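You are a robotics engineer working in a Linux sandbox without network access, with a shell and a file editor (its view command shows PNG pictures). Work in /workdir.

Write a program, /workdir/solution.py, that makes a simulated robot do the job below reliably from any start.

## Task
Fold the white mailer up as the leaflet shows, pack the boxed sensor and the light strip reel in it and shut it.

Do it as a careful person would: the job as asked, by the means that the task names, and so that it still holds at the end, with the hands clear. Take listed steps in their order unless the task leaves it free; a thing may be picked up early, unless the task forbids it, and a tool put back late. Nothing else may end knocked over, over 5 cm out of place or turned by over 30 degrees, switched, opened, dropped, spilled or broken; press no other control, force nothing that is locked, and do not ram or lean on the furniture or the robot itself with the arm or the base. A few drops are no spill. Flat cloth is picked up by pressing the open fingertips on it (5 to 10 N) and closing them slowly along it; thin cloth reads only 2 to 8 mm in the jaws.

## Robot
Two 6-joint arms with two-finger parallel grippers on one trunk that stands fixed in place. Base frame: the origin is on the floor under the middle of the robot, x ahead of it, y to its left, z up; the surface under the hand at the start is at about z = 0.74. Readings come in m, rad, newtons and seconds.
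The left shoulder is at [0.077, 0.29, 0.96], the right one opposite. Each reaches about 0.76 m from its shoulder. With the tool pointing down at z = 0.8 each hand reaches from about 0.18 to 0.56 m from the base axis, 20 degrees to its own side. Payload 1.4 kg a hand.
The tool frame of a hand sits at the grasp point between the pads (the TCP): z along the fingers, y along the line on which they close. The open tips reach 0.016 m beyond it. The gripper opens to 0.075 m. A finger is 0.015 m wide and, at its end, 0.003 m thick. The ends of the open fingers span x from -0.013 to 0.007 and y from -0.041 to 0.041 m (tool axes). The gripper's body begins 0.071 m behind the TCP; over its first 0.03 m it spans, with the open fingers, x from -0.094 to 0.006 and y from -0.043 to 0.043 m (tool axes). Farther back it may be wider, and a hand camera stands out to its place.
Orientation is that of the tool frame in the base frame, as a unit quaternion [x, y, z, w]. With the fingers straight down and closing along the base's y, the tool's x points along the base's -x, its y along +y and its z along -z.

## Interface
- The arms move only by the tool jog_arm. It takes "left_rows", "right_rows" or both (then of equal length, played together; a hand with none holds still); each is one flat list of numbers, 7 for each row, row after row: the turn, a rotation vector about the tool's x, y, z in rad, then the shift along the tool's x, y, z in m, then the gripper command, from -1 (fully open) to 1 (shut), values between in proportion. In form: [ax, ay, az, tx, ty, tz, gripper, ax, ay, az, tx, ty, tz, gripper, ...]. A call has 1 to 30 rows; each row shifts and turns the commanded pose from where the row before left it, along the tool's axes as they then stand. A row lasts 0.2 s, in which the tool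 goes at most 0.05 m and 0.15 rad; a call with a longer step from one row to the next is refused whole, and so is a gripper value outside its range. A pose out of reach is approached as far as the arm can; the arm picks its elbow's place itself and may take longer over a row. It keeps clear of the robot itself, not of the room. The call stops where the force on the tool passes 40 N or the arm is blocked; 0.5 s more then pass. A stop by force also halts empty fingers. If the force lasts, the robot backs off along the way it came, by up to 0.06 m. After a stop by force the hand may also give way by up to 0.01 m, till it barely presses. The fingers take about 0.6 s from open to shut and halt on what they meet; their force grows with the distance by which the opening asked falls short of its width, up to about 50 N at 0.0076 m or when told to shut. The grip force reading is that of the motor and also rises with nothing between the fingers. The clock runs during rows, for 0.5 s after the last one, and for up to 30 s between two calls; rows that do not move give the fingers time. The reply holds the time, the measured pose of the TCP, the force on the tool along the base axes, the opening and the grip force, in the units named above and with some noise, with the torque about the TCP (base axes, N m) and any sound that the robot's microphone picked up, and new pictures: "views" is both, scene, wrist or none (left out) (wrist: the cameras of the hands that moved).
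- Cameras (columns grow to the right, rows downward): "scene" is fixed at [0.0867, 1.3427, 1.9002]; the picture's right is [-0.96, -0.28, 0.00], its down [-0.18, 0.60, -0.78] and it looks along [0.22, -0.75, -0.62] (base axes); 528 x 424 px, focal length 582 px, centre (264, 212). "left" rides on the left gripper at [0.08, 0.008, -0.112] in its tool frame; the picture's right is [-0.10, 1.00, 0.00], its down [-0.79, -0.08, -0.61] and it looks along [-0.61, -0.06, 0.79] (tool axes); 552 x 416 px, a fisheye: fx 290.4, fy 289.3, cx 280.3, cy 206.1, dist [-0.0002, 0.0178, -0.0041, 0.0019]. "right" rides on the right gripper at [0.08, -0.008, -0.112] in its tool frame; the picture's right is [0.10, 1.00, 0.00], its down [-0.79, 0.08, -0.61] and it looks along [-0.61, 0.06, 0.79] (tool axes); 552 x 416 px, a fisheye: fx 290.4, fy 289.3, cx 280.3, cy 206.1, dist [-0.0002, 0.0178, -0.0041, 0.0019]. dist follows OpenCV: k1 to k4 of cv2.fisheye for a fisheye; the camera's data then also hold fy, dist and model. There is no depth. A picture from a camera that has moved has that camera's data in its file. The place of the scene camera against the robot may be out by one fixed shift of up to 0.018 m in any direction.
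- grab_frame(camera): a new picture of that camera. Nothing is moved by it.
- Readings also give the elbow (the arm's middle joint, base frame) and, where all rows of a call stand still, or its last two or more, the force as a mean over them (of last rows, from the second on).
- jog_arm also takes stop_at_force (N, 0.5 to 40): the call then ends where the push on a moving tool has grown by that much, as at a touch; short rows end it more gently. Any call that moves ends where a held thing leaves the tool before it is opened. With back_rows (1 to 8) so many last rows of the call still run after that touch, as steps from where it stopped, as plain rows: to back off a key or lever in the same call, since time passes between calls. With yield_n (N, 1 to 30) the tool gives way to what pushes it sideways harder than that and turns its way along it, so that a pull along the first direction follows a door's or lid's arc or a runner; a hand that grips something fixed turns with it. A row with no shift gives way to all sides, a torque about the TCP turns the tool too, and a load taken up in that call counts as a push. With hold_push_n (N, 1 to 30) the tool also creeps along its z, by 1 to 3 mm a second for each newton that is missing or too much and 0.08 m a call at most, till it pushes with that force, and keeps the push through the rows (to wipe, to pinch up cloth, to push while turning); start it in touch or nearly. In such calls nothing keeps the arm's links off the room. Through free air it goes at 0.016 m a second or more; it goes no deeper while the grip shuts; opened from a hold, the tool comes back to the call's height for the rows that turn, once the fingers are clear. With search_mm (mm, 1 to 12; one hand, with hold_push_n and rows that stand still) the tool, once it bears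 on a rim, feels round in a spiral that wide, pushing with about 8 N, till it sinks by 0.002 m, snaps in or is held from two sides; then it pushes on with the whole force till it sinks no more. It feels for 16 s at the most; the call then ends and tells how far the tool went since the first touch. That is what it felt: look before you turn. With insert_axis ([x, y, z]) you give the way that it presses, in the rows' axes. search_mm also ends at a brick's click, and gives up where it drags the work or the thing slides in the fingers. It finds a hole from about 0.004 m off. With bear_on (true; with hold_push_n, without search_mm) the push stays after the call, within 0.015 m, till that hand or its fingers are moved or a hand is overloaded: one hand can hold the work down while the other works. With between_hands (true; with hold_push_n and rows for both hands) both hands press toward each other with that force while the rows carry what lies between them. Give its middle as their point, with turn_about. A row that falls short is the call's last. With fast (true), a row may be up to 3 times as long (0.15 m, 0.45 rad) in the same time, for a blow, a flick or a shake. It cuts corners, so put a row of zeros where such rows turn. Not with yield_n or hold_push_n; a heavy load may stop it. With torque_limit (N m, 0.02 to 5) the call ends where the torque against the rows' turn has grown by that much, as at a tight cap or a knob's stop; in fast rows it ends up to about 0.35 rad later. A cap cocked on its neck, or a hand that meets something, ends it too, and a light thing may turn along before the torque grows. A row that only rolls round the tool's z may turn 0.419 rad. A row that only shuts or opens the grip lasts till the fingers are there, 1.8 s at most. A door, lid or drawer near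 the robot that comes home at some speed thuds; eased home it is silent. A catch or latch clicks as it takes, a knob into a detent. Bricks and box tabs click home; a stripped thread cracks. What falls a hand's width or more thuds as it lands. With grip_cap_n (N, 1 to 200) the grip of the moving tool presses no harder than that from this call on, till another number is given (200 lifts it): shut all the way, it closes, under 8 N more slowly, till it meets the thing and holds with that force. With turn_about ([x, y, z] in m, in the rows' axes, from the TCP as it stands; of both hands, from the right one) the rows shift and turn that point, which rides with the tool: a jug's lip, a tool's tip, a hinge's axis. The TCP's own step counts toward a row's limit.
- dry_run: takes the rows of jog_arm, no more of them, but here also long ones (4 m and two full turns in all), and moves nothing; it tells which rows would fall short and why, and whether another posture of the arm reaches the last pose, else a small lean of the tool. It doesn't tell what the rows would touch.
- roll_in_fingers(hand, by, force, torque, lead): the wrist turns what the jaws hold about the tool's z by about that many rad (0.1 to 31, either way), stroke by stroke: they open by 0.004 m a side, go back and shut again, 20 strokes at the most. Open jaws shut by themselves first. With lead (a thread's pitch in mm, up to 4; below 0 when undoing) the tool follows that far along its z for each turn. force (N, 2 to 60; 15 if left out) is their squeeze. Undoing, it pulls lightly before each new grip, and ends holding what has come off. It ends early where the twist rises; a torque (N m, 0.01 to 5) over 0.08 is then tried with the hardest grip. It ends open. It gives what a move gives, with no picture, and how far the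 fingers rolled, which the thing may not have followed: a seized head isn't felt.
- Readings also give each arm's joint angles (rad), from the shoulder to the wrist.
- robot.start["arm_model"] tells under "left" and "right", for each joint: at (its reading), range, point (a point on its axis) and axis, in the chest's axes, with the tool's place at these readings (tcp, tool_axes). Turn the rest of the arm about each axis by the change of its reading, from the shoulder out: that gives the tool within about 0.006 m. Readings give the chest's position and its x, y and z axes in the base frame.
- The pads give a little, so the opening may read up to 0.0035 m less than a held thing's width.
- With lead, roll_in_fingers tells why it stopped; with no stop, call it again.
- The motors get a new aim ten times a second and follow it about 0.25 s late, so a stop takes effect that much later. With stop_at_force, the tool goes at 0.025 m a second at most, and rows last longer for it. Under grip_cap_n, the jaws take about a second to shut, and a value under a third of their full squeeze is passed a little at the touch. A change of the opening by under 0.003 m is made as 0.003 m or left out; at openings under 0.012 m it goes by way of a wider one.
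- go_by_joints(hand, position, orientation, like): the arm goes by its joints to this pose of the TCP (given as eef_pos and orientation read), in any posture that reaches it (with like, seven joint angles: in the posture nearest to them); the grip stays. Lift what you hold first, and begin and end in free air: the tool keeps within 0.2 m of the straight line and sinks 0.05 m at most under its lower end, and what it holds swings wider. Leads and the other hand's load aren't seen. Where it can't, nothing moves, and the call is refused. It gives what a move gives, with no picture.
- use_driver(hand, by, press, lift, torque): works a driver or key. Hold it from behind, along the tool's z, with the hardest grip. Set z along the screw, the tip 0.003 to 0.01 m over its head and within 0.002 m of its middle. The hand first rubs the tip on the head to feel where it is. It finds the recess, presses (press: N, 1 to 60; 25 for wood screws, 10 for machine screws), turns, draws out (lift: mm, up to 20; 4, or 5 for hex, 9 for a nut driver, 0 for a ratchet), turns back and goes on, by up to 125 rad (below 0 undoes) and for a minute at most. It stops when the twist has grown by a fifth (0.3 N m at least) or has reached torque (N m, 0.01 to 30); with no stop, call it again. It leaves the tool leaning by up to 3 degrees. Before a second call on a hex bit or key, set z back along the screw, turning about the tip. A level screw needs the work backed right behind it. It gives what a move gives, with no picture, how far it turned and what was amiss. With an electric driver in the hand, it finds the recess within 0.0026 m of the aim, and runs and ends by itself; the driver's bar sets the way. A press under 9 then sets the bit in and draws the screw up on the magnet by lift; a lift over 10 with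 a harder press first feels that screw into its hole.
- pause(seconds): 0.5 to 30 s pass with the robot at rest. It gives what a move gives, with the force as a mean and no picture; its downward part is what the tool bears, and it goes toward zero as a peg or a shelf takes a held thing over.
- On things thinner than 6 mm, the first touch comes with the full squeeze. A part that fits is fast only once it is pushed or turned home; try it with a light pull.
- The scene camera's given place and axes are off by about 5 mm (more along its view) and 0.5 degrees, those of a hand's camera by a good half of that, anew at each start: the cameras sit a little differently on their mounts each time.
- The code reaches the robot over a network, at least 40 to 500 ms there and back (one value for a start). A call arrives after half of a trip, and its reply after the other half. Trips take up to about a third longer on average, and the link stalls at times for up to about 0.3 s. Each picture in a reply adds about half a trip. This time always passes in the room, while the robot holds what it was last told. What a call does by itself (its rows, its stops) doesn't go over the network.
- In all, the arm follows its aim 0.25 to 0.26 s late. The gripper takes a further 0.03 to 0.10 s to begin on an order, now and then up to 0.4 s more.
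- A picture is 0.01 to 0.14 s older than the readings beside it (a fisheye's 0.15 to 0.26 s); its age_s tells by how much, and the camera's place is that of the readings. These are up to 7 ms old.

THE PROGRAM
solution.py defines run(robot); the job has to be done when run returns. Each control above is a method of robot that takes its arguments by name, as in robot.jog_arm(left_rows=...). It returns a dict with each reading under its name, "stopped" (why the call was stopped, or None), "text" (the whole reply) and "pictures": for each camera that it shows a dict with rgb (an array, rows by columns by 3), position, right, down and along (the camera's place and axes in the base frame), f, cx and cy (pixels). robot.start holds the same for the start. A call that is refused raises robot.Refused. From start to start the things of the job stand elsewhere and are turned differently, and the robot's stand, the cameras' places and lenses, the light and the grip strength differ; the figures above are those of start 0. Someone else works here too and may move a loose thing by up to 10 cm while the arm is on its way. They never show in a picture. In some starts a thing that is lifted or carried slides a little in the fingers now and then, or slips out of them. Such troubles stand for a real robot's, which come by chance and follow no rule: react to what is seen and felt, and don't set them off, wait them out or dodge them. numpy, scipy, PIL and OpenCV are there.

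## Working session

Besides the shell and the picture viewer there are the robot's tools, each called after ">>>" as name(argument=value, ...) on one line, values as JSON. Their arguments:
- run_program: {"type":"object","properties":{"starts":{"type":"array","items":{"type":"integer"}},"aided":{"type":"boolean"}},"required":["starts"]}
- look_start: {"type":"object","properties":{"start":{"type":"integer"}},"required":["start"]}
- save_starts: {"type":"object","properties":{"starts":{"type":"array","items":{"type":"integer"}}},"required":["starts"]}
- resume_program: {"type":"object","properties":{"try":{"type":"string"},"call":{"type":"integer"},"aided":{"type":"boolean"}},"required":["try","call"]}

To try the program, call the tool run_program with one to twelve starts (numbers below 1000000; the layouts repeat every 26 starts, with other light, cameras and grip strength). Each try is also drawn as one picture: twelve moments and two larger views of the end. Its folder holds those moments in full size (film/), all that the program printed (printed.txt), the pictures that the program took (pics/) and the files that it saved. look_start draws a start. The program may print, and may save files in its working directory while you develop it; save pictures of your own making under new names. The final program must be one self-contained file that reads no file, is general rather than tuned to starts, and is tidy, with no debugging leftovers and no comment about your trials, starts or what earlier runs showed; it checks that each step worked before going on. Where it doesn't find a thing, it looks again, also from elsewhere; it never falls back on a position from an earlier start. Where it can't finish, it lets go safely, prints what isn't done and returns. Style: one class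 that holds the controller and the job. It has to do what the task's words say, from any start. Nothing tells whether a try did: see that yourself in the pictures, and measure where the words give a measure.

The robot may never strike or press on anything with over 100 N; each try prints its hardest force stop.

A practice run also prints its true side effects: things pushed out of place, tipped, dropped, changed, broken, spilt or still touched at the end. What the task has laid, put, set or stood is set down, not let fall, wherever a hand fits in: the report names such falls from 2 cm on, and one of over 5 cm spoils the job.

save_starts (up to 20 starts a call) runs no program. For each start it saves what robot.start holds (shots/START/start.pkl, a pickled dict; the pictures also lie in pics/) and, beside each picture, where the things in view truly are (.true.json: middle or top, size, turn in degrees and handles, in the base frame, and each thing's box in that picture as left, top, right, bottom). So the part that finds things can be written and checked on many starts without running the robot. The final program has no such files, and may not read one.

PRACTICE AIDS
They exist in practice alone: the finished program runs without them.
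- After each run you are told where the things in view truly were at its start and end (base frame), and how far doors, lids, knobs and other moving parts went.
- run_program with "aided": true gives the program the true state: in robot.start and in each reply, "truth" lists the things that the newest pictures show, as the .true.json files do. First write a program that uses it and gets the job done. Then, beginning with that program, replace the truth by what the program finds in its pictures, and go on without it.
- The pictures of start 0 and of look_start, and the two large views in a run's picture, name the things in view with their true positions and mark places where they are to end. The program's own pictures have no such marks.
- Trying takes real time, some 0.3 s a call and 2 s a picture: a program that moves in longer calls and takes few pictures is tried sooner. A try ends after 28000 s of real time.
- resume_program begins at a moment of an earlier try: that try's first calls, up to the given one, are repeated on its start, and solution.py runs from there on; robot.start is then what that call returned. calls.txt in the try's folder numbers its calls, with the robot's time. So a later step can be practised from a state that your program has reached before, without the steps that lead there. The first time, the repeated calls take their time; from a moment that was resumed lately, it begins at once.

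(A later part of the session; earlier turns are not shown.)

```bash
cd /workdir; cat src/b_core.py
```

```text
class Unfinished(Exception):
    """A step of the job could not be done."""


class MailerJob:
    def __init__(self, robot):
        self.robot = robot
        self.reading = robot.start
        self.state = np.zeros(STATE_SIZE)
        self.state[:2] = 420, 0
        self.cov = np.diag(np.r_[300, 300, 3, np.full(len(PANELS) - 1, 0.003), ARM_SPREAD, ARM_SPREAD] ** 2)
        self.last_posture = {s: np.zeros(6) for s in HAND}
        self.white = {s: None for s in HAND}
        self.table_edge = 280.0
        self.command = {s: self.read_pose(s) for s in HAND}
        self.aim = dict(self.command)
        self.lag = {s: LAG.copy() for s in HAND}
        self.rising = {s: np.zeros(6, int) for s in HAND}
        self.load = {s: np.zeros(3) for s in HAND}
        self.point = {s: TIP for s in HAND}
        self.jaws = {s: 75.0 for s in HAND}
        self.cap = {s: 200 for s in HAND}
        self.strayed = set()

    # ---------------------------------------------------------------- where things are

    def read_pose(self, s):
        return (np.array(self.reading[HAND[s] + "_eef_pos"]) * 1000,
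                Rotation.from_quat(self.reading[HAND[s] + "_orientation"]).as_matrix())

    def read_joints(self, s):
        return inverse(s, *self.read_pose(s))[0]

    def gap(self, s):
        return self.reading[HAND[s] + "_finger_gap"] * 1000

    def nearness(self, s, q):
        """How much of what was learnt at the last posture still holds at this one."""
        return np.exp(-np.linalg.norm(q - self.last_posture[s]) / 0.6)

    def error_basis(self, s, q):
        """Change of the true joint angles with the first entries of the arm's state."""
        tcp, axes, points, joints = forward(s, q)
        levers = np.cross(joints, tcp + axes @ [-30, 0, -110] - points)[:, 2]
        motion = np.r_[np.cross(joints, [400, 0, TABLE] - points).T / 300, joints.T]
        stand = np.linalg.solve(motion.T @ motion + 1e-3 * np.eye(6), motion.T) / [300, 300, 300, 1, 1, 1]
        return np.c_[np.eye(6), self.nearness(s, q) * np.eye(6), np.diag(levers), stand]

    def joint_error(self, s, q, rising, state):
        """True less read joint angles."""
        return self.error_basis(s, q) @ state[ARM[s] + JOINTS] - BACKLASH * (2 * rising - 1)

    def arrive(self, s, q):
        """Carries the share of the joint errors that depends on the posture over to a new one."""
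        keep, local = 0.9 * self.nearness(s, q), ARM[s] + WOBBLE
        self.state[local] *= keep
        self.cov[local, :] *= keep
        self.cov[:, local] *= keep
        self.doubt(local, ARM_SPREAD[WOBBLE] * np.sqrt(1 - keep ** 2))
        self.last_posture[s] = q

    def learn(self, rows, misses, noise):
        """Kalman update with measurements that depend on the state by these rows."""
        gain = self.cov @ rows.T @ np.linalg.inv(rows @ self.cov @ rows.T + noise ** 2 * np.eye(len(rows)))
        self.state += gain @ misses
        self.cov = self.cov - gain @ rows @ self.cov

    def true_arm(self, s):
        q = self.read_joints(s)
        return forward(s, q + self.joint_error(s, q, self.rising[s], self.state))

    def frame(self):
        """Origin and axes of the mailer frame."""
        return np.array([self.state[0], self.state[1], TABLE]), turn(self.state[2] * Z)

    def where(self, s):
        """The hand's working point in the mailer frame."""
        tcp, axes = self.true_arm(s)[:2]
        origin, heading = self.frame()
        return (tcp + axes @ self.point[s] - origin) @ heading

    def angle(self, panel):
        return np.degrees(self.state[ANGLE[panel]])

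    def doubt(self, indices, spread):
        """Makes parts of the state less certain."""
        self.cov[indices, indices] += np.square(spread)

    def forget(self, indices, values, spread):
        """Starts parts of the state afresh."""
        self.state[indices] = values
        self.cov[indices, :] = self.cov[:, indices] = 0
        self.doubt(indices, spread)

    # ---------------------------------------------------------------- seeing

    def take_view(self, s):
        """A picture of a hand's camera, split into white, green and brown, with the arm's posture."""
        picture = self.robot.grab_frame(camera=HAND[s])["pictures"][HAND[s]]
        return self.make_view(s, picture)

    def make_view(self, s, picture):
        rgb = picture["rgb"].astype(np.float32)
        tcp, axes = self.read_pose(s)
        left, _, right = np.linalg.svd(np.c_[picture["right"], picture["down"], picture["along"]])
        q = self.read_joints(s)
        view = dict(s=s, picture=picture, q=q, rising=self.rising[s].copy(), gap=self.gap(s),
                    eye=(np.array(picture["position"]) * 1000 - tcp) @ axes, axes=axes.T @ left @ right)
        lens, eye, camera = self.camera(view, self.state)[:3]
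        hidden = np.zeros(rgb.shape[:2], np.uint8)
        for hand in HAND:
            tcp, axes = self.true_arm(hand)[:2]
            for part in hand_parts(self.gap(hand))[:5 if hand == s else None]:
                corners = part @ axes.T + tcp
                if ((corners - eye) @ camera[:, 2]).max() > 20:
                    outline = project(lens, eye, camera, (corners[:, None] + corners).reshape(-1, 3) / 2)
                    cv2.fillConvexPoly(hidden, cv2.convexHull(np.round(outline).astype(np.int32)), 1)
        hidden = cv2.dilate(hidden, np.ones((15, 15), np.uint8))
        hidden[:3] = hidden[-3:] = hidden[:, :3] = hidden[:, -3:] = 1
        smooth = cv2.GaussianBlur(rgb, (0, 0), 1.5)
        table = (smooth[..., 1] > 1.25 * smooth[..., 0]) & (smooth[..., 1] > 0.98 * smooth[..., 2]) & (hidden == 0)
        if self.white[s] is None:
            bright = smooth.min(2) > 0.75 * np.percentile(smooth.min(2), 99)
            self.white[s] = unit(np.median(smooth[bright], axis=0))
        green = np.median(smooth[table], axis=0) if table.sum() > 500 else 160 * self.white[s] * [0.68, 1.04, 0.9]
        level = green[1] / self.white[s][1]
        colours = np.array([self.white[s] * 2 * level, green, self.white[s] * level * [1.5, 1.15, 0.75]])
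        mix = cv2.GaussianBlur((rgb @ np.linalg.inv(colours)).astype(np.float32), (0, 0), 0.8)
        view.update(rgb=smooth / (self.white[s] * 2 * level), hidden=hidden.astype(np.float32),
                    white=mix[..., 0].copy(), green=mix[..., 1].copy(), brown=mix[..., 2].copy())
        return view

    def camera(self, view, state):
        """Lens, place and axes of a view's camera, the tool's axes and place, and the arm's joint axes."""
        s, picture = view["s"], view["picture"]
        tcp, axes, points, joints = forward(s, view["q"] + self.joint_error(s, view["q"], view["rising"], state))
        mount, optics = state[ARM[s] + MOUNT], state[ARM[s] + LENS]
        lens = dict(dist=picture["dist"], focus=np.array([picture["f"], picture["fy"]]) * (1 + optics[0]),
                    centre=[picture["cx"], picture["cy"]] + optics[1:])
        return lens, tcp + axes @ (view["eye"] + mount[:3]), axes @ turn(mount[3:]) @ view["axes"], axes, tcp, points, joints

    def expected_edges(self, view, state):
        """The mailer's outline against the table and its visible brown cut edges, as the state has them."""
        lens, eye, camera = self.camera(view, state)[:3]
        rots, shifts = place_panels(state)
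        own = rots[EDGE_PANEL]
        points = np.einsum("nij,nj->ni", own, EDGE_POINT) + shifts[EDGE_PANEL]
        outward, face = np.einsum("nij,nj->ni", own, EDGE_NORMAL), own[:, :, 2]
        along, sight = np.cross(face, outward), unit(points - eye)
        across = unit(np.cross(along, sight))
        across *= np.where((across * outward).sum(1) < 0, -1, 1)[:, None]
        border = points + across * CARD / 2 * np.where(EDGE_CUT, abs((across * face).sum(1)), 1)[:, None]
        seen = nearest_card(rots, shifts, eye, points) > 1 - 4 / np.linalg.norm(points - eye, axis=1)
        seen &= abs((along * sight).sum(1)) < 0.93
        free = np.isinf(nearest_card(rots, shifts, eye, np.vstack([border + 2 * across, border + 5 * across])))
        outline = seen & free.reshape(2, -1).all(0) & (sight[:, 2] < -0.15)
        rim = seen & EDGE_CUT & ((outward * sight).sum(1) < -0.3)
        rim &= nearest_card(rots, shifts, eye, points + 4 * outward) > 1 - 4 / np.linalg.norm(points - eye, axis=1)
        index = np.r_[np.flatnonzero(outline), np.flatnonzero(rim)]
        points = np.vstack([border[outline], points[rim]])
        pixels, ahead, aside = project(lens, eye, camera, points + np.array([0 * points, along[index], across[index]]))
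        tangent = unit(ahead - pixels)
        normal = tangent[:, ::-1] * [1, -1]
        scale = ((aside - pixels) * normal).sum(1)
        keep = pick(view["hidden"], pixels[None])[0] < 0.5 if len(index) else np.zeros(0, bool)
        edges = dict(point=points, pixel=pixels, tangent=tangent, normal=normal * np.sign(scale)[:, None], scale=abs(scale),
                     across=across[index], panel=EDGE_PANEL[index], rim=np.arange(len(index)) >= outline.sum())
        return {key: value[keep] for key, value in edges.items()}

    @staticmethod
    def edge_response(view, edges, reach):
        """How much the picture looks like each edge, at half pixel steps across it."""
        steps = np.arange(-2 * reach - 10, 2 * reach + 11) / 2
        pixels = edges["pixel"][:, None] + steps[:, None] * edges["normal"][:, None]
        along = [pixels + k * edges["tangent"][:, None] for k in (-2, 0, 2)]
        green, brown = (sum(pick(view[key], p) for p in along) / 3 for key in ("green", "brown"))
        step = (green[:, 13:-7] + green[:, 15:-5] - green[:, 7:-13] - green[:, 5:-15]) / 2
        ridge = (brown[:, 8:-12] + brown[:, 10:-10] + brown[:, 12:-8]) / 3 - np.maximum(brown[:, :-20], brown[:, 20:])
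        response = np.where(edges["rim"][:, None], 1.5 * ridge, step)
        return steps[10:-10], response * (pick(view["hidden"], pixels)[:, 10:-10] < 0.5)

    def edge_jacobian(self, view, state, points, normals, push, panels=None):
        """Change with the state of where points show, along pixel normals; push is its gradient with respect to each point."""
        lens, eye, camera, axes, _, joint_points, joints = self.camera(view, state)
        rows, arm = np.zeros((len(points), STATE_SIZE)), ARM[view["s"]]
        moment = np.cross(points, push)

        def swing(pivots, directions):
            return moment @ directions.T + push @ np.cross(pivots, directions).T

        rows[:, arm + MOUNT] = -np.c_[push @ axes, swing(np.tile(eye, (3, 1)), axes.T)]
        rows[:, arm + LENS] = np.c_[((project(lens, eye, camera, points) - lens["centre"]) * normals).sum(1), normals]
        if panels is not None:
            rots, shifts = place_panels(state)
            creases = np.einsum("kij,kj->ki", rots, CREASE)
            creases[0] = Z
            rows[:, :2] = push[:, :2]
            rows[:, 2:2 + len(PANELS)] = swing(np.einsum("kij,kj->ki", rots, PIVOT) + shifts, creases) * MOVED_BY[panels]
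            rows[:, arm + JOINTS] = -swing(joint_points, joints) @ self.error_basis(view["s"], view["q"])
        return rows

    def fit(self, view, start, reaches=(14, 9, 6, 4, 3)):
        """Fits the state to a view. Gives the state, its covariance, and the edges with whether each was found."""
        state, cov = start.copy(), self.cov
        scale = np.sqrt(np.diag(self.cov))
        prior = np.linalg.inv(self.cov / np.outer(scale, scale))
        for reach in reaches:
            edges = self.expected_edges(view, state)
            edges["found"] = np.zeros(len(edges["rim"]), bool)
            if len(edges["rim"]) < 10:
                break
            steps, response = self.edge_response(view, edges, reach)
            best = np.clip((response * (1 - 0.4 * (steps / reach) ** 2)).argmax(1), 1, len(steps) - 2)
            before, peak, after = (response[np.arange(len(best)), best + k] for k in (-1, 0, 1))
            offset = steps[best] + np.clip(0.25 * (before - after) / np.minimum(before - 2 * peak + after, -1e-6), -0.5, 0.5)
            valid = (peak > 0.25) & (abs(offset) < reach - 0.4)
            rows = scale * self.edge_jacobian(view, state, edges["point"], edges["normal"],
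                                              edges["across"] * edges["scale"][:, None], edges["panel"])
            noise = np.hypot(1.0, 0.8 * edges["scale"]) * max(1, reach / 4)
            miss = offset
            for tolerance in (reach / 2, reach / 3, reach / 4):
                weight = valid / (1 + (miss / max(tolerance, 0.8)) ** 2) / noise ** 2
                information = prior + rows.T @ (rows * weight[:, None])
                change = np.linalg.solve(information, rows.T @ (weight * offset) + prior @ ((self.state - state) / scale))
                miss = offset - rows @ change
            state += change * scale
            cov = np.linalg.inv(information) * np.outer(scale, scale)
            edges["found"] = valid & (abs(miss) < np.maximum(1.3, 0.9 * edges["scale"]))
        return state, cov, edges

    def match(self, view, state, panel=None):
        """Evidence for a state: the edges of a panel (and all it carries) that show, less some for those that don't."""
        edges = self.expected_edges(view, state)
        own = MOVED_BY[edges["panel"], PANELS.index(panel or "floor")]
        if not own.any():
            return 0.0
        edges = {key: value[own] for key, value in edges.items()}
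        return float((np.clip(self.edge_response(view, edges, 3)[1].max(1) / 0.5, 0, 1) - 0.4).sum())

    def calibrate_camera(self, views):
        """Finds the open fingertips in some views of one hand, which ties its camera to the tool."""
        view = views[0]
        for side in (1, -1):
            lens, eye, camera, axes, tcp = self.camera(view, self.state)[:5]
            tip = tcp + axes @ [7, side * (view["gap"] / 2 + 1.5), 15]
            pixel = project(lens, eye, camera, tip)
            grid = pixel + np.stack(np.meshgrid(*[np.arange(-22, 22, 0.25)] * 2), -1)
            patches = []
            for each in views:
                white, green = pick(each["white"], grid), pick(each["green"], grid)
                dark = np.percentile(white[green < 0.25], 10) if (green < 0.25).any() else 0.3
                light = max(np.percentile(white, 97), 0.8)
                patches.append(green * light / (light - dark) + (white - dark) / (light - dark))
            labels = cv2.connectedComponents((np.median(patches, axis=0) < 0.5).astype(np.uint8))[1]
            rooted = labels[-1][labels[-1] > 0]
            if not len(rooted):
                return False
            finger = grid[labels == np.bincount(rooted).argmax()]
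            end = finger[finger[:, 1] < finger[:, 1].min() + 3]
            if np.ptp(end[:, 0]) > 12 or end[:, 1].min() < pixel[1] - 21:
                return False
            push = (project(lens, eye, camera, tip + np.eye(3)) - pixel).T
            self.learn(self.edge_jacobian(view, self.state, np.array([tip, tip]), np.eye(2), push), end.mean(0) - pixel, 0.5)
        return True

    def table_map(self, view, image, height=0.0, pitch=4.0):
        """An image of a view laid onto the table, rows along x from 0 and columns along y from -700; 0 where unseen."""
        xs, ys = np.meshgrid(np.arange(0, 1000, pitch), np.arange(-700, 700, pitch), indexing="ij")
        pixels = project(*self.camera(view, self.state)[:3], np.stack([xs, ys, 0 * xs + TABLE + height], -1))
        return pick(image.astype(np.float32), pixels) * (pick(view["hidden"], pixels) < 0.5)

    def search_mailer(self, view):
        """Poses at which the card that lies flat fits the picture best, best first."""
        card = (view["white"] > 0.45) & (abs(view["green"]) < 0.35)
        evidence = self.table_map(view, card * 1.0 - (view["green"] > 0.45))
        inside = cv2.resize(cv2.copyMakeBorder((LABELS >= 0).astype(np.float32), 42, 42, 42, 42, 0), None,
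                            fx=0.25, fy=0.25, interpolation=cv2.INTER_AREA)
        shape = inside - 1.5 * (cv2.dilate(inside, np.ones((11, 11), np.uint8)) - inside)
        found = []
        for heading in range(-180, 180, 4):
            score = cv2.filter2D(evidence, -1, cv2.warpAffine(shape, cv2.getRotationMatrix2D((85, 85), heading, 1), (171, 171)),
                                 borderType=cv2.BORDER_CONSTANT)
            row, column = np.unravel_index(score.argmax(), score.shape)
            found.append((score.max(), 4.0 * row, 4.0 * column - 700, np.radians(heading)))
        peaks = [f for i, f in enumerate(found) if f[0] >= max(found[i - 1][0], found[(i + 1) % len(found)][0])]
        return [np.array(f[1:]) for f in sorted(peaks, reverse=True)[:3]]

    # ---------------------------------------------------------------- moving

    def plan(self, s, places, axes=None, force=None, jaws=None, stride=35.0, swing=0.11):
        """Rows that take the hand's working point through places of the mailer frame.

        axes, force (that the hand exerts) and jaws are given once or for each place, and change evenly on the way.
        The joints' lag and their give under the force are added to the command.
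        """
        places = np.reshape(places, (-1, 3)).astype(float)
        origin, heading = self.frame()
        tcp0, axes0 = self.aim[s]
        count = len(places)
        all_axes = np.broadcast_to(axes0 if axes is None else heading @ axes, (count, 3, 3))
        forces = np.broadcast_to(self.load[s] if force is None else np.asarray(force, float) @ heading.T, (count, 3))
        gaps = np.broadcast_to(self.jaws[s] if jaws is None else jaws, (count,))
        if self.load[s].any() or forces.any():
            last = inverse(s, tcp0, axes0)[0]
        else:
            last = inverse(s, *self.true_arm(s)[:2])[0]
        rows, place0 = [], tcp0 + axes0 @ self.point[s]
        for place1, axes1, force1, gap1 in zip(origin + places @ heading.T, all_axes, forces, gaps):
            twist = rotvec(axes0.T @ axes1)
            steps = int(max(1, np.ceil(np.linalg.norm(place1 - place0) / stride), np.ceil(np.linalg.norm(twist) / swing)))
            for part in np.arange(1, steps + 1) / steps:
                place, tool_axes = place0 + part * (place1 - place0), axes0 @ turn(part * twist)
                self.aim[s] = place - tool_axes @ self.point[s], tool_axes
                q = inverse(s, *self.aim[s])[0]
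                moved = abs(q - last) > 0.001
                self.rising[s], last = np.where(moved, q > last, self.rising[s]), np.where(moved, q, last)
                points, joints = forward(s, q)[2:]
                give = np.cross(joints, place - points) @ (self.load[s] + part * (force1 - self.load[s])) / STIFFNESS
                command = q - self.joint_error(s, q, self.rising[s], self.state) + self.lag[s][self.rising[s], range(6)] + give
                rows.append(self.order(s, command, self.jaws[s] + part * (gap1 - self.jaws[s])))
            place0, axes0, self.load[s], self.jaws[s] = place1, axes1, force1.copy(), float(gap1)
        return rows

    def order(self, s, q, gap):
        q = np.clip(q, LIMITS[:, 0] + 0.005, LIMITS[:, 1] - 0.005)
        q[2] = max(q[2], FOREARM_BEND + 0.1)
        return (*forward(s, q)[:2], gap)

    def play(self, orders, rest=1, **options):
        """Takes one or both hands through their commanded poses, then rests. Tells whether they ran to the end.

        A stop puts the commands of both hands back to where they are, so the way is taken up again from there.
        """
        count = max(len(own) for own in orders.values()) + rest
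        last = {s: orders[s][-1] if orders.get(s) else (*self.command[s], self.jaws[s]) for s in HAND}
        hands, steps = list(orders), [{s: (orders.get(s, [])[k:] or [last[s]])[0] for s in HAND} for k in range(count)]
        stops = 0
        while steps:
            rows, done = {s: [] for s in hands}, []
            while steps and len(done) < 25:
                moves = {s: (steps[0][s][0] - self.command[s][0], rotvec(self.command[s][1].T @ steps[0][s][1])) for s in hands}
                parts = int(max(max(np.linalg.norm(shift) / 49, np.linalg.norm(twist) / 0.148) for shift, twist in moves.values())) + 1
                for s, (shift, twist) in moves.items():
                    rows[s] += [*twist / parts, *shift @ self.command[s][1] / parts / 1000, 1 - steps[0][s][2] / 37.5]
                    self.command[s] = self.command[s][0] + shift / parts, self.command[s][1] @ turn(twist / parts)
                done.append(steps.pop(0) if parts == 1 else None)
            self.reading = self.robot.jog_arm(**{HAND[s] + "_rows": [float(v) for v in rows[s]] for s in hands}, **options)
            self.strayed |= {s for s in hands if HAND[s] + " hand out of reach" in self.reading["text"]}
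            if self.reading["stopped"]:
                self.strayed = set()
                self.command, stops = {s: self.read_pose(s) for s in HAND}, stops + 1
                if "left the tool" not in self.reading["stopped"] or stops > 3:
                    self.aim, self.load = {s: self.true_arm(s)[:2] for s in HAND}, {s: np.zeros(3) for s in HAND}
                    return False
                row = int(re.search(r"row (\d+)", self.reading["stopped"] + " row 1").group(1))
                hands, steps = list(HAND), [step for step in done[row - 1:] if step] + steps or [last]
        return True

    def resync(self, s):
        """After rows that fell short, makes the robot's commanded pose known again. The hand must be in free air."""
        if s in self.strayed:
            tcp, axes = self.read_pose(s)
            self.reading = self.robot.go_by_joints(hand=HAND[s], position=(tcp / 1000).tolist(),
                                                   orientation=Rotation.from_matrix(axes).as_quat().tolist())
            self.command[s], self.strayed = (tcp, axes), self.strayed - {s}

    def move(self, s, places, axes=None, force=None, jaws=None, stride=35.0, swing=0.11, rest=1):
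        return self.play({s: self.plan(s, places, axes, force, jaws, stride, swing)}, rest)

    def settle(self, s, place, axes=None, jaws=None, tolerance=1.2, stride=35.0):
        """Moves through free air, then learns the joints' lag from what is missing until the hand is there."""
        for _ in range(4):
            before = self.read_joints(s)
            self.move(s, place, axes, (0, 0, 0), jaws, stride, rest=2)
            place, axes = np.reshape(place, (-1, 3))[-1], None
            q = self.read_joints(s)
            lag = inverse(s, *self.command[s])[0] - q
            missing = inverse(s, *self.aim[s])[0] - q - self.joint_error(s, q, self.rising[s], self.state)
            for j, up in enumerate(self.rising[s]):
                sign = 2 * up - 1
                if (q[j] - before[j]) * sign > 0.0015:
                    self.lag[s][up, j] += 0.7 * np.clip(lag[j] - self.lag[s][up, j], -0.015, 0.015)
                elif missing[j] * sign > 0.002:
                    self.lag[s][up, j] += 0.002 * sign
            self.lag[s] = np.clip(self.lag[s], LAG - 0.022, LAG + 0.022)
            if np.linalg.norm(self.where(s) - place) < tolerance:
                break

    def set_jaws(self, s, gap, cap=200, rest=3):
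        self.jaws[s], self.cap[s] = float(gap), cap
        self.play({s: []}, rest, grip_cap_n=cap)

    def compliance(self, s):
        """How far (mm/N) the working point gives way, in the mailer frame."""
        tcp, axes, points, joints = self.true_arm(s)
        levers = np.cross(joints, tcp + axes @ self.point[s] - points) @ self.frame()[1]
        return levers.T @ (levers / STIFFNESS[:, None])

    def make_up(self, s, place, extra):
        """The extra force with which the next move makes up for what the working point is short of a place."""
        extra = extra + 0.7 * np.linalg.solve(self.compliance(s) + 0.3 * np.eye(3), place - self.where(s))
        return extra * min(1, 9 / max(np.linalg.norm(extra), 1e-6))

    def follow(self, s, places, axes, forces, jaws=None, finger=0, stride=12.0, insist=0):
        """Takes the working point through places against a load, and insists some more times on the last one."""
        count, extra = len(places), np.zeros(3)
        steps = list(zip(places, np.broadcast_to(axes, (count, 3, 3)), np.broadcast_to(forces, (count, 3)),
                         np.broadcast_to(self.jaws[s] if jaws is None else jaws, count)))
        for k, (place, own, force, gap) in enumerate(steps + steps[-1:] * insist):
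            if k >= count and np.linalg.norm((place - self.where(s))[:2]) < 2:
                break
            if finger:
                self.point[s] = TIP + finger * gap / 2 * Y
            self.move(s, place, own, force + extra, gap, stride, rest=0)
            self.note("follow", place, place - self.where(s), force + extra, trace=s)
            extra = self.make_up(s, place, extra)

    def on_card(self, panel, point, angles={}):
        """Place in the mailer frame of a point given on the flat blank, and the panel's axes (z: its inner face)."""
        state = self.state.copy()
        state[POSE] = 0
        for name, degrees in angles.items():
            state[ANGLE[name]] = np.radians(degrees)
        rot, shift = (each[PANELS.index(panel)] for each in place_panels(state))
        return rot @ point + shift - TABLE * Z, rot
```

```bash
cd /workdir; cat src/c_job.py
```

```text
    # ---------------------------------------------------------------- looking after the mailer

    def look(self, s, panel=None, span=None):
        """Updates the estimate from a hand's picture. The angle of a given panel is first sought over a span."""
        view = self.take_view(s)
        self.arrive(s, view["q"])
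        start = self.state.copy()
        if panel:
            angles = np.radians(np.arange(span[0], span[1] + 1, 2.0))
            scores = []
            for start[ANGLE[panel]] in angles:
                scores.append(self.match(view, start, panel))
            self.forget([ANGLE[panel]], angles[np.argmax(scores)], 0.1)
            start = self.state.copy()
        state, cov, edges = self.fit(view, start)
        found = edges["found"][~edges["rim"]]
        if found.sum() < 25 or found.mean() < 0.6:
            return False
        self.state, self.cov = state, cov
        return True

    def find_blank(self, view):
        """Seeks the flat blank anywhere in a view."""
        before, best = (self.state.copy(), self.cov.copy()), None
        self.arrive(view["s"], view["q"])
        for pose in self.search_mailer(view):
            self.forget(POSE, pose, [50, 50, 0.2])
            state, cov, edges = self.fit(view, self.state, (20, 14, 9, 6, 4, 3))
            found = edges["found"][~edges["rim"]]
            if found.sum() > 120 and found.mean() > 0.75 and (best is None or found.mean() > best[0]):
                best = found.mean(), state, cov
        self.state, self.cov = best[1:] if best else before
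        return best is not None

    def in_base(self, place, axes):
        """A place and tool axes of the base frame (height over the table) in the mailer frame."""
        origin, heading = self.frame()
        return (np.add(place, [0, 0, TABLE]) - origin) @ heading, heading.T @ axes

    def survey(self):
        """Looks over the table from several postures, which finds the blank and calibrates the arms."""
        postures = [((310, 170, 300), 0, 12), ((380, 130, 250), -50, 5), ((330, 330, 300), 25, 10), ((330, 170, 300), -10, 25)]
        views = {s: [] for s in HAND}
        for (x, y, z), heading, tilt in postures:
            self.play({s: self.plan(s, *self.in_base((x, s * y, z), tool(s * heading, tilt))) for s in HAND}, rest=2)
            for s in HAND:
                views[s].append(self.take_view(s))
        for s in HAND:
            self.calibrate_camera(views[s])
        found = False
        for pair in zip(*views.values()):
            for view in pair:
                if not found:
                    found = self.find_blank(view)
                    continue
                self.arrive(view["s"], view["q"])
                state, cov, edges = self.fit(view, self.state, (30, 20, 14, 9, 6, 4, 3))
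                if edges["found"].sum() > 60 and edges["found"][~edges["rim"]].mean() > 0.75:
                    self.state, self.cov = state, cov
        return found

    def margin(self, s, place, axes, point=TIP):
        """How far (rad) the arm is from a limit with a point of the hand at a place of the mailer frame."""
        origin, heading = self.frame()
        return inverse(s, origin + heading @ (place - axes @ point), heading @ axes)[1]

    def park(self, s):
        """Rows that take a hand up and out to its side."""
        self.point[s] = TIP
        place, axes = self.in_base((300, s * 330, 220), tool(0, 10))
        here = self.where(s)
        return self.plan(s, [(*here[:2], max(here[2], 110)), place], [self.frame()[1].T @ self.aim[s][1], axes], (0, 0, 0))

    def bear_down(self, s, x, y, axes, force, share=0.5):
        """Presses with both open fingertips and rocks the hand until the one on the tool's +y side bears its share."""
        self.move(s, (x, y, 2), stride=4, rest=0)
        self.move(s, (x, y, 2), force=-15 * Z, rest=1)
        rocker = unit(np.cross(axes[:, 1], Z))
        for _ in range(4):
            torque = np.array(self.reading[HAND[s] + "_wrist_torque"]) * 1000 @ self.frame()[1] @ rocker
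            excess = torque / (15 * self.jaws[s]) + 0.5 - share
            if abs(excess) < 0.2:
                break
            axes = about(rocker, 3 * np.clip(excess, -0.6, 0.6)) @ axes
            self.move(s, (x, y, 2), axes, rest=0)
        self.move(s, (x, y, 2), force=-force * Z, rest=0)
        return axes

    def press(self, s, x, y, axes, force, gap=75.0):
        """Holds flat card down with both open fingertips. Gives the tool axes at which they bear evenly."""
        self.point[s] = lowest_edge(axes)
        self.settle(s, [(x, y, 40), (x, y, 10)], axes, gap, tolerance=1.5)
        return self.bear_down(s, x, y, axes, force)

    def pin(self, s, x, y, axes, force):
        """Holds flat card down with the shut fingertips."""
        self.point[s] = lowest_edge(axes)
        self.settle(s, [(x, y, 45), (x, y, 10)], axes, 0, tolerance=1.5)
        self.move(s, (x, y, 2), stride=4, rest=0)
        self.move(s, [(x, y, 2)] * 3, force=np.outer([0.2, 0.6, 1], -force * Z), rest=0)

    def felt(self, s):
        """The force on a hand, in the mailer frame."""
        return np.array(self.reading[HAND[s] + "_force"]) @ self.frame()[1]

    def land(self, s, place):
        """Sets the working point down on a level surface, and learns from the touch how high the hand truly is."""
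        self.move(s, [place] * 2, force=[0 * Z, -7 * Z], stride=4)
        self.arrive(s, self.read_joints(s))
        tcp, axes, points, joints = self.true_arm(s)
        row = np.zeros((1, STATE_SIZE))
        row[0, ARM[s] + JOINTS] = np.cross(joints, tcp + axes @ self.point[s] - points)[:, 2] @ self.error_basis(s, self.last_posture[s])
        miss = place[2] - self.where(s)[2] - 0.1 * self.felt(s)[2]
        self.note("land", miss, self.felt(s), np.sqrt(row @ self.cov @ row.T).item())
        if self.felt(s)[2] > 3 and abs(miss) < 8:
            self.learn(row, [miss], 0.6)
        return place[2] - self.where(s)[2] - 0.1 * self.felt(s)[2]

    def let_go(self, s, rise=30):
        here = self.where(s)
        self.move(s, [here, here + 6 * Z, here + rise * Z], force=(0, 0, 0), rest=0)

    def drag(self, goal):
        """Slides the flat blank toward a pose (x, y, heading) of the base frame under a fingertip of each hand."""
        origin, heading = self.frame()
        swing = np.degrees((goal[2] - self.state[2] + np.pi) % (2 * np.pi) - np.pi)
        shift = np.array([goal[0] - origin[0], goal[1] - origin[1], 0]) @ heading
        axes = {s: heading.T @ tool(-s * 10, 8, s * 6) for s in HAND}

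        def route(grip, share, count=4):
            return np.array([shift * part + about(Z, swing * part) @ grip + 3 * Z for part in np.linspace(0, share, count)])

        def room(s, path):
            reach = min(self.margin(s, place + lift * Z, axes[s]) for place in path for lift in (-25, 60))
            return min(reach - 0.1, ((origin + path @ heading.T)[:, 0].min() - max(self.table_edge + 15, 310)) / 200)

        best = -np.inf, None, None
        for share in (1, 0.6, 0.35, 0.15):
            routes = [route(grip, share) for grip in GRIPS]
            rooms = {s: [room(s, path) for path in routes] for s in HAND}
            for i, j in np.ndindex(len(GRIPS), len(GRIPS)):
                apart = ((routes[i] - routes[j]) @ heading[1]).min()
                merit = min(rooms[1][i], rooms[-1][j], (apart - 160) / 600)
                best = max(best, (merit + share * (merit > 0), share, {1: GRIPS[i], -1: GRIPS[j]}), key=lambda option: option[0])
        _, share, grips = best
        self.note("drag", *best[:2], *grips.values())
        paths = {s: route(grips[s], share, int(share * (np.linalg.norm(shift) + 160 * abs(np.radians(swing))) / 18) + 2) for s in HAND}
        self.point = {s: lowest_edge(axes[s]) for s in HAND}
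        self.play({s: self.plan(s, [paths[s][0] + z * Z for z in (60, 9)], axes[s], jaws=0) for s in HAND})
        self.play({s: self.plan(s, [paths[s][0]] * 3, force=np.outer([0, -3, -9], Z), stride=4) for s in HAND}, rest=0)
        first, extra = {s: self.where(s) for s in HAND}, {s: 4.5 * unit(paths[s][1] - paths[s][0]) for s in HAND}
        beyond = {s: 5 * unit(paths[s][-1] - paths[s][-2]) for s in HAND}
        for k in [*range(1, len(paths[1])), *[-1] * 6]:
            ahead = {s: paths[s][k] + first[s] - paths[s][0] + beyond[s] * (k < 0) for s in HAND}
            if k < 0 and max((ahead[s] - self.where(s)) @ unit(beyond[s]) for s in HAND) < 2:
                break
            self.play({s: self.plan(s, ahead[s], force=extra[s] - 9 * Z, stride=9) for s in HAND}, rest=0)
            extra = {s: self.make_up(s, ahead[s], extra[s]) for s in HAND}
        last = {s: self.where(s) for s in HAND}
        self.play({s: self.plan(s, [last[s] + z * Z for z in (0, 8, 70)], force=(0, 0, 0)) for s in HAND}, rest=2)
        last = {s: last[s] - 1.4 * beyond[s] for s in HAND}
        before, after = (complex(*(each[1] - each[-1])[:2]) for each in (first, last))
        turned = np.angle(after / before)
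        moved = (last[1] + last[-1] - turn(turned * Z) @ (first[1] + first[-1])) / 2
        self.forget(POSE, [*(origin + heading @ moved)[:2], self.state[2] + turned], [10, 10, 0.08])
        self.note("expected", self.state[:2], np.degrees(self.state[2]))

    def seed(self, s, edge, outward, level, gap=75.0, lift=45, clear=4.0, cap=8.5):
        """Starts a fold: one fingertip presses inside the crease, the other pinches the free edge and lifts it."""
        edge, outward = np.array([*edge, 0.0]), np.array([*outward, 0.0])
        hinge, across = np.cross(outward, Z), np.sign(level[:, 1] @ outward) * Y
        self.point[s] = lowest_edge(level) + across * gap / 2
        edge = edge + clear * outward
        self.settle(s, edge + 35 * Z, about(hinge, -3) @ level, gap, tolerance=2)
        self.look(s)
        self.settle(s, edge + 8 * Z, tolerance=1.2)
        self.move(s, [edge] * 2, force=[0 * Z, -6 * Z], stride=4, rest=0)
        roll = -3.0
        for _ in range(8):
            self.move(s, edge, about(hinge, roll) @ level, -25 * Z, stride=4, rest=0)
            share = 0.5 - np.array(self.reading[HAND[s] + "_wrist_torque"]) * 1000 @ self.frame()[1] @ hinge / (25 * gap)
            self.note("share", roll, share, self.where(s), self.felt(s), trace=s)
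            if 0.62 < share < 0.9:
                break
            roll += np.clip(3.5 * (0.76 - share), -1.2, 1.8)
        self.set_jaws(s, gap - 24, cap, 5)
        self.point[s] = lowest_edge(level) - across * self.gap(s) / 2
        place = self.where(s) * [1, 1, 0] + 2 * Z
        self.note("gap", self.gap(s), place)
        self.move(s, [place] * 3, [about(hinge, part) @ level for part in (roll + 2, 28, lift)], np.outer([-30, -30, -23], Z), swing=0.07)
        self.note("gap", self.gap(s), self.where(s), self.felt(s), peek=s)
        self.set_jaws(s, 75, rest=2)
        self.move(s, [place + 4 * Z, place + 45 * Z], [about(hinge, lift) @ level, about(hinge, 10) @ level], (0, 0, 0))
```

```bash
cd /workdir; cat src/d_fold.py src/e_lid.py
```

```text
    # ---------------------------------------------------------------- folding

    def assume(self, panel, degrees, spread=8.0):
        self.forget([ANGLE[panel]], np.radians(degrees), np.radians(spread))

    def wing_path(self, s, angles, push=2.2):
        """Places, tool axes and forces with which the jaws, as a fork round a wing of the lid, swing the back wall."""
        path = []
        for angle in angles:
            wing = np.interp(angle, [0, 10, 20, 40, 60, 80, 100, 130, 150], [45, 35, 25, 20, 15, 5, 0, -10, -16])
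            slant = np.interp(angle, [0, 10, 20, 40, 60, 80, 140], [-25, -20, -10, 5, 15, 35, 45])
            place = self.on_card(("wing", s), (185, s * 96, -1.5), {"back": angle, "lid": 0, ("wing", s): wing})[0]
            path.append((place, about(Y, -angle) @ tool(0, -slant, s * (90 - wing)), push * about(Y, -angle) @ Z))
        return zip(*path)

    def shovel(self, s, x, edge, crease, tilt, gap):
        """Slides the lower finger under a flap whose fold is started, and brings the upper one near its face."""
        axes = tool(0, tilt, s * 45)
        self.point[s] = lowest_edge(axes) + s * (gap / 2 + 3) * Y
        self.settle(s, [(x, s * (edge + 16), 35), (x, s * (edge + 13), 6)], axes, gap, tolerance=2)
        self.land(s, (x, s * (edge + 13), 0))
        self.move(s, (x, s * (edge + 13), 2), force=(0, 0, 0), rest=0)
        self.note("hover", self.where(s), self.felt(s))
        self.follow(s, [(x, s * y, 2.5) for y in np.linspace(edge, crease + 25, 3)], axes, (0, -s * 1.5, 0.5), stride=6)
        self.point[s] = TIP + s * 4.5 * Y
        self.move(s, (x, s * (crease + 12), 9.5), force=(0, -s * 2, 0), jaws=9, stride=2)

    def ear_path(self, angles, push=7.0):
        """Places, tool axes and forces with which the right jaws, holding the front ear, swing the front wall."""
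        path = []
        for angle in angles:
            ear = np.interp(angle, [0, 50], [45, 30])
            place = self.on_card(("front ear", -1), (-95, -104, -1.5), {"front": angle, ("front ear", -1): ear})[0]
            path.append((place, about(Y, angle) @ tool(0, np.interp(angle, [0, 20, 60], [10, 20, 45]), ear - 90), push * about(Y, angle) @ Z))
        return zip(*path)

    def start_front(self):
        self.shovel(-1, -95, 141.5, 90, 10, 25)
        self.point[-1] = TIP - 1.5 * Y
        self.set_jaws(-1, 0, 30, 4)
        self.note("gap", self.gap(-1), self.where(-1))
        self.follow(-1, *self.ear_path([8, 18, 30, 44, 56, 66]))
        self.note("peak", self.where(-1), peek=1)
        self.follow(-1, *self.ear_path([50, 34], push=1))
        self.assume("front", 28)
        self.assume(("front ear", -1), 18)
        self.set_jaws(-1, 16, rest=1)
        self.move(-1, self.where(-1) - 55 * self.frame()[1].T @ self.aim[-1][1][:, 2], force=(0, 0, 0), jaws=25)

    def raise_back(self):
        self.shovel(1, 185, 136, 82, 25, 25)
        self.follow(1, *self.wing_path(1, [3, 10, 20, 34, 50, 68, 84]))
        self.follow(1, *self.wing_path(1, [66, 48], push=0.5))
        self.assume("back", 46)
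        self.let_go(-1, 70)
        self.move(-1, (0, -150, 70), tool(0, 10, -35), jaws=0)
        self.pin(-1, 0, -149, tool(0, 10, -35), 28)
        self.follow(1, *self.wing_path(1, [68, 88, 106, 122, 134, 143, 149]))
        self.note("peak", peek=-1)
        self.robot.pause(seconds=3)
        self.follow(1, *self.wing_path(1, [130, 105, 80], push=0.7))
        self.assume("back", 76)
        self.assume(("wing", 1), 4)
        self.move(1, self.where(1) - 65 * self.frame()[1].T @ self.aim[1][1][:, 2], force=(0, 0, 0), jaws=30)
        self.let_go(-1, 70)

    def hold_by_ear(self, s):
        """Takes a back ear and presses it onto the floor, which holds the mailer with its back wall upright."""
        def place(wall, ear):
            return self.on_card(("back ear", s), (88, s * 127, 0), {"back": wall, ("back ear", s): ear})[0]

        wall = self.angle("back")
        start, axes = place(wall, self.angle(("back ear", s))), tool(0, np.interp(wall, [62, 92], [22, 38]))
        self.point[s] = TIP
        self.move(s, start - 70 * axes[:, 2], axes, (0, 0, 0), 34)
        self.settle(s, start, tolerance=2.5)
        self.set_jaws(s, 0, 35, 5)
        self.note("gap", self.gap(s))
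        self.move(s, [place(80, 88), place(92, 88), place(92, 88)], tool(0, 38, -s * 3), [-X, -X - 4 * Z, -10 * Z], stride=8)
        self.assume("back", 91, 1)
        self.assume(("back ear", s), 88, 3)

    def front_path(self, angles, push=None):
        """Places, tool axes and forces with which the shut right fingers swing the front wall.

        Up to half way they push on its free edge, which friction then carries up; farther on they push on its face.
        """
        path = []
        for angle in angles:
            axes = about(Y, -np.interp(angle, [40, 90, 140], [17, 5, -8])) @ tool(90, 28)
            edge, card = self.on_card("front", (-119, -55, -1.5), {"front": angle})
            face = self.on_card("front", (-106, -55, -5), {"front": angle})[0]
            depth = min(14, (edge[2] - 3) / -axes[2, 2])
            share, force = np.interp(angle, [75, 95], [0, 1]), push or np.interp(angle, [120, 145, 162], [4.5, 10, 20])
            along = np.interp(angle, [20, 45, 70], [5.5, 3.5, 0]) * card[:, 0]
            path.append(((1 - share) * (edge + axes @ [0, 3.5 + depth / 7, depth]) + share * face, axes, force * card[:, 2] + along))
        return zip(*path)

    def raise_front(self):
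        start = self.angle("front")
        angles = [start] + [angle for angle in (18, 25, 34, 46, 60, 74, 88, 104, 120, 134, 144, 152, 158, 162) if angle > start + 3]
        places, axes, forces = self.front_path(angles)
        self.point[-1] = lowest_edge(axes[0])
        self.settle(-1, [places[0] + [-8, 0, 50], places[0] - 8 * X], axes[0], 0, tolerance=2)
        self.move(-1, places[0], force=3 * X, stride=3, rest=0)
        self.follow(-1, places[1:], axes[1:], forces[1:], stride=6)
        self.robot.pause(seconds=2)
        self.note("peak", self.where(-1), peek=1)
        self.follow(-1, *self.front_path([150, 128, 104, 80], push=1))
        self.assume("front", 90)
        for s in HAND:
            self.assume(("front ear", s), -30, 12)
        self.move(-1, [self.where(-1) + [-10, 0, 50], (-60, -30, 130)], force=(0, 0, 0))

    def back_ear_path(self, s, angles, push=2.5):
        """Places, tool axes and forces with which shut fingers swing a back ear in."""
        path = []
        for angle in angles:
            share = np.clip(angle / 135, 0, 1)
            place, card = self.on_card(("back ear", s), (71, s * 130, -7), {("back ear", s): angle})
            path.append((place, tool(s * 15 * share, 38 * share, s * (43 - 15 * share)), push * card[:, 2]))
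        return zip(*path)

    def fold_back_ear(self, s):
        places, axes, forces = self.back_ear_path(s, [0, 20, 42, 64, 86, 106, 124, 140, 152])
        clear = places[0] - 12 * unit(forces[0])
        self.point[s] = TIP
        self.move(s, clear - 70 * axes[0][:, 2] + 30 * Z, axes[0], (0, 0, 0), 0)
        self.settle(s, [clear - 30 * axes[0][:, 2], clear], tolerance=2)
        self.follow(s, places[1:], axes[1:], forces[1:])
        self.note("peak", peek=s)
        self.follow(s, *self.back_ear_path(s, [125, 98, 70], push=0.5))
        self.assume(("back ear", s), 78)
        self.move(s, self.where(s) - 90 * self.frame()[1].T @ self.aim[s][1][:, 2], force=(0, 0, 0))

    def front_ear_path(self, s, angles, wall=None):
        """Places and tool axes of jaws that hold a front ear from above."""
        path = []
        for angle in angles:
            place, card = self.on_card(("front ear", s), (-93, s * 124, 0), {("front ear", s): angle, "front": wall or self.angle("front")})
            path.append((place, card @ np.c_[-s * Y, -s * Z, X]))
        return zip(*path)

    def fold_front_ear(self, s):
        (place, _), (_, axes) = self.front_ear_path(s, [max(self.angle(("front ear", s)) + 20, -10), 22])
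        self.point[s] = TIP
        self.move(s, place - 70 * axes[:, 2], axes, (0, 0, 0), 60)
        self.settle(s, place, tolerance=2.5)
        self.set_jaws(s, 0, 20, 5)
        self.note("gap", self.gap(s))
        self.move(s, *self.front_ear_path(s, range(30, 160, 18), 87), swing=0.14, rest=4)
        self.note("peak", peek=-s)
        self.move(s, *self.front_ear_path(s, [135, 115], 87), swing=0.14, rest=0)
        self.move(s, *self.front_ear_path(s, [100, 85], 92), swing=0.14)
        self.assume(("front ear", s), 83)
        self.set_jaws(s, 30)
        self.move(s, self.where(s) + 60 * Z)

    def side_path(self, s, angles, push=2.3):
        """Places, tool axes and forces with which the jaws, as a fork round the inner wall, swing the outer wall."""
        path = []
        for angle in angles:
            inner = np.interp(angle, [0, 40], [45, 10])
            place = self.on_card(("inner", s), (-5, s * 178, -1.5), {("outer", s): angle, ("top", s): 0, ("inner", s): inner})[0]
            path.append((place, tool(0, 15, s * (90 - angle - inner)), push * about(X, s * angle) @ Z))
        return zip(*path)

    def raise_side(self, s):
        self.shovel(s, -5, 221, 164, 15, 45)
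        self.follow(s, *self.side_path(s, [5, 14, 26, 42, 58, 74, 88]))
        self.note("peak", peek=-s)
        self.follow(s, *self.side_path(s, [66, 44], push=0.4))
        self.assume(("outer", s), 42)
        self.assume(("inner", s), 15)
        self.move(s, self.where(s) - 75 * self.frame()[1].T @ self.aim[s][1][:, 2], force=(0, 0, 0), jaws=25)

    def roll_path(self, s):
        """Places of the inner fingertip, tool axes, forces and openings for rolling the inner wall over and down.

        The stiff crease on top of the outer wall gives first only while the finger pushes close to it.
        """
        start = self.angle(("outer", s))
        steps = [  # outer, top and inner angle, distance from the inner crease, lean, opening, force
            (start - 14, 0, 20, 16, 68, 0, 0), (56, 2, 22, 15, 66, 0, 2), (72, 2, 22, 15, 60, 20, 2.2), (89, 4, 23, 15, 52, 45, 2.5),
            (90, 10, 28, 14, 48, 45, 6), (90, 20, 31, 14, 46, 45, 10), (90, 38, 31, 14, 45, 45, 12), (90, 56, 31, 14, 45, 45, 13),
            (90, 74, 31, 14, 45, 45, 13.5), (90, 90, 33, 14, 42, 45, 14), (90, 85, 40, 26, 36, 48, 6), (90, 85, 50, 38, 26, 46, 4),
            (90, 85, 66, 42, 14, 32, 3)]
        path = []
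        for outer, top, inner, along, lean, gap, force in steps:
            place, card = self.on_card(("inner", s), (-5, s * (163 + along), -1.5), {("outer", s): outer, ("top", s): top, ("inner", s): inner})
            push = card[:, 2] if top + inner < 100 else -Z
            path.append((place, tool(0, 15, s * lean), force * push, gap))
        return zip(*path)

    def roll_side(self, s):
        places, axes, forces, gaps = self.roll_path(s)
        self.point[s] = TIP
        self.move(s, [(-5, s * 250, self.where(s)[2]), places[0] - 50 * axes[0][:, 2], places[0]], axes[0], jaws=0)
        self.follow(s, places[1:], axes[1:], forces[1:], gaps[1:], finger=-s)
        for gap, lean, y in (24, 8, 81), (18, 2, 84):
            self.point[s] = TIP - s * gap / 2 * Y
            self.move(s, (-5, s * y, 14), tool(0, 15, s * lean), -2 * Z, jaws=gap, stride=2, rest=0)
        self.set_jaws(s, 0, 35, 5)
        self.note("squeezed", self.gap(s), self.where(s), side=s)
        self.point[s] = TIP
        place = self.where(s)
        self.move(s, place, tool(0, 15, -s * 6), -12 * Z, swing=0.05, rest=2)
        self.note("leant", self.gap(s), self.where(s), side=s)
        self.move(s, place, force=-2 * Z)
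        self.set_jaws(s, 26, rest=3)
        self.note("open", self.gap(s), self.where(s), side=s)
        for name, degrees in ("outer", 90), ("top", 73), ("inner", 106), ("front ear", 90), ("back ear", 90):
            self.assume((name, s), degrees, 1)
        self.move(s, [(-5, s * 90, 25), (-5, s * 90, 90)], tool(0, 15), (0, 0, 0))

    def click_side(self, s):
        axes = tool(0, 15)
        self.point[s] = lowest_edge(axes)
        self.settle(s, (-5, s * 88, 75), axes, 0)
        self.move(s, (-5, s * 88, 68), stride=3, rest=0)
        self.move(s, [(-5, s * 88, 67)] * 3, force=np.outer([-6, -13, -20], Z), rest=2)
        self.note("pressed", self.where(s), side=s)
        self.let_go(s, 20)
        self.assume(("top", s), 89, 1)
        self.assume(("inner", s), 90, 1)

    def hold_by_wall(self, s, x=-5, tilt=15):
        axes, place = tool(0, tilt), np.array([x, s * 90, 35])
        self.point[s] = TIP
        self.move(s, place - 55 * axes[:, 2], axes, jaws=34)
        self.settle(s, place, tolerance=2)
        self.set_jaws(s, 0, 45, 5)
        self.move(s, self.where(s), force=-10 * Z)

    def release(self, s, gap=34):
        self.move(s, self.where(s), force=(0, 0, 0), rest=0)
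        self.set_jaws(s, gap)
        self.move(s, self.where(s) - 65 * self.frame()[1].T @ self.aim[s][1][:, 2])

    # ---------------------------------------------------------------- shutting

    def lid_lean(self):
        """Degrees by which the lid leans toward the front."""
        return self.angle("back") + self.angle("lid") - 90

    def fold_wing(self, s):
        """The front finger swings a wing round, the rear one passes behind the lid, and the jaws crease the wing against it."""
        start, lid, path = self.angle(("wing", s)), self.angle("lid"), []
        for angle in [start - 18, start] + [a for a in (22, 44, 66, 86, 104, 120, 134) if a > start + 8]:
            give = np.interp(angle - start, [0, 15], [0, 1]) * np.interp(angle, [40, 100], [8, 0])
            place, card = self.on_card(("wing", s), (178, s * 124, -3.5), {"lid": lid + give, ("wing", s): angle})
            path.append((place, card[:, 2] * (3.5 if angle > start else 0), np.interp(angle, [20, 80, 104, 134], [30, 60, 56, 38])))
        places, forces, gaps = zip(*path)
        axes = about(Y, -self.lid_lean()) @ tool(-s * 90, 64)
        self.point[s] = TIP - s * gaps[0] / 2 * Y
        self.move(s, places[0] - 45 * axes[:, 2], axes, (0, 0, 0), gaps[0])
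        self.settle(s, places[0], tolerance=3)
        self.follow(s, places[1:], axes, forces[1:], gaps[1:], finger=-s)
        self.note("swung", places[-1] - self.where(s), peek=s)
        self.point[s] = TIP + s * gaps[-1] / 2 * Y
        rear = self.on_card("lid", (178, s * 50, -1.5))[0]
        self.point[s] = TIP + s * 9 * Y
        self.move(s, rear, force=(0, -s * 2, 0), jaws=18, stride=3)
        self.set_jaws(s, 0, 20, 8)
        self.note("creased", self.gap(s), self.where(s), peek=s)
        self.point[s] = TIP + s * 35 * Y
        self.move(s, rear + 6 * X, force=(0, 0, 0), jaws=70, stride=8)
        self.move(s, rear + 6 * X + s * 60 * Y + 20 * Z)
        self.assume(("wing", s), 88, 5)

    def tuck_path(self, s, angles):
        """Places and tool axes of jaws that hold the tuck flap by its free edge."""
        path = []
        for angle in angles:
            place = self.on_card("tuck", (262, s * 35, 0), {"lid": -8, "tuck": angle})[0]
            path.append((place, about(Y, 98 - self.angle("back") - angle) @ tool(-s * 90, 30)))
        return zip(*path)

    def fold_tuck(self, s):
        place = self.on_card("tuck", (262, s * 35, 0))[0]
        axes = about(Y, -self.lid_lean() - self.angle("tuck")) @ tool(-s * 90, 30)
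        self.point[s] = TIP
        self.move(s, place - 55 * axes[:, 2], axes, (0, 0, 0), 50)
        self.settle(s, place, tolerance=3)
        self.set_jaws(s, 0, 45, 5)
        self.note("gap", self.gap(s))
        self.move(s, *self.tuck_path(s, [10, 30, 50, 70, 90, 108]), force=-6 * Z, swing=0.1, rest=4)
        self.note("peak", peek=-s)
        self.move(s, *self.tuck_path(s, [85, 58]), force=(0, 0, 0), swing=0.14)
        self.assume("tuck", 55)
        self.assume("lid", -5)
        self.set_jaws(s, 24)
        self.move(s, self.where(s) - 50 * self.frame()[1].T @ self.aim[s][1][:, 2])
```

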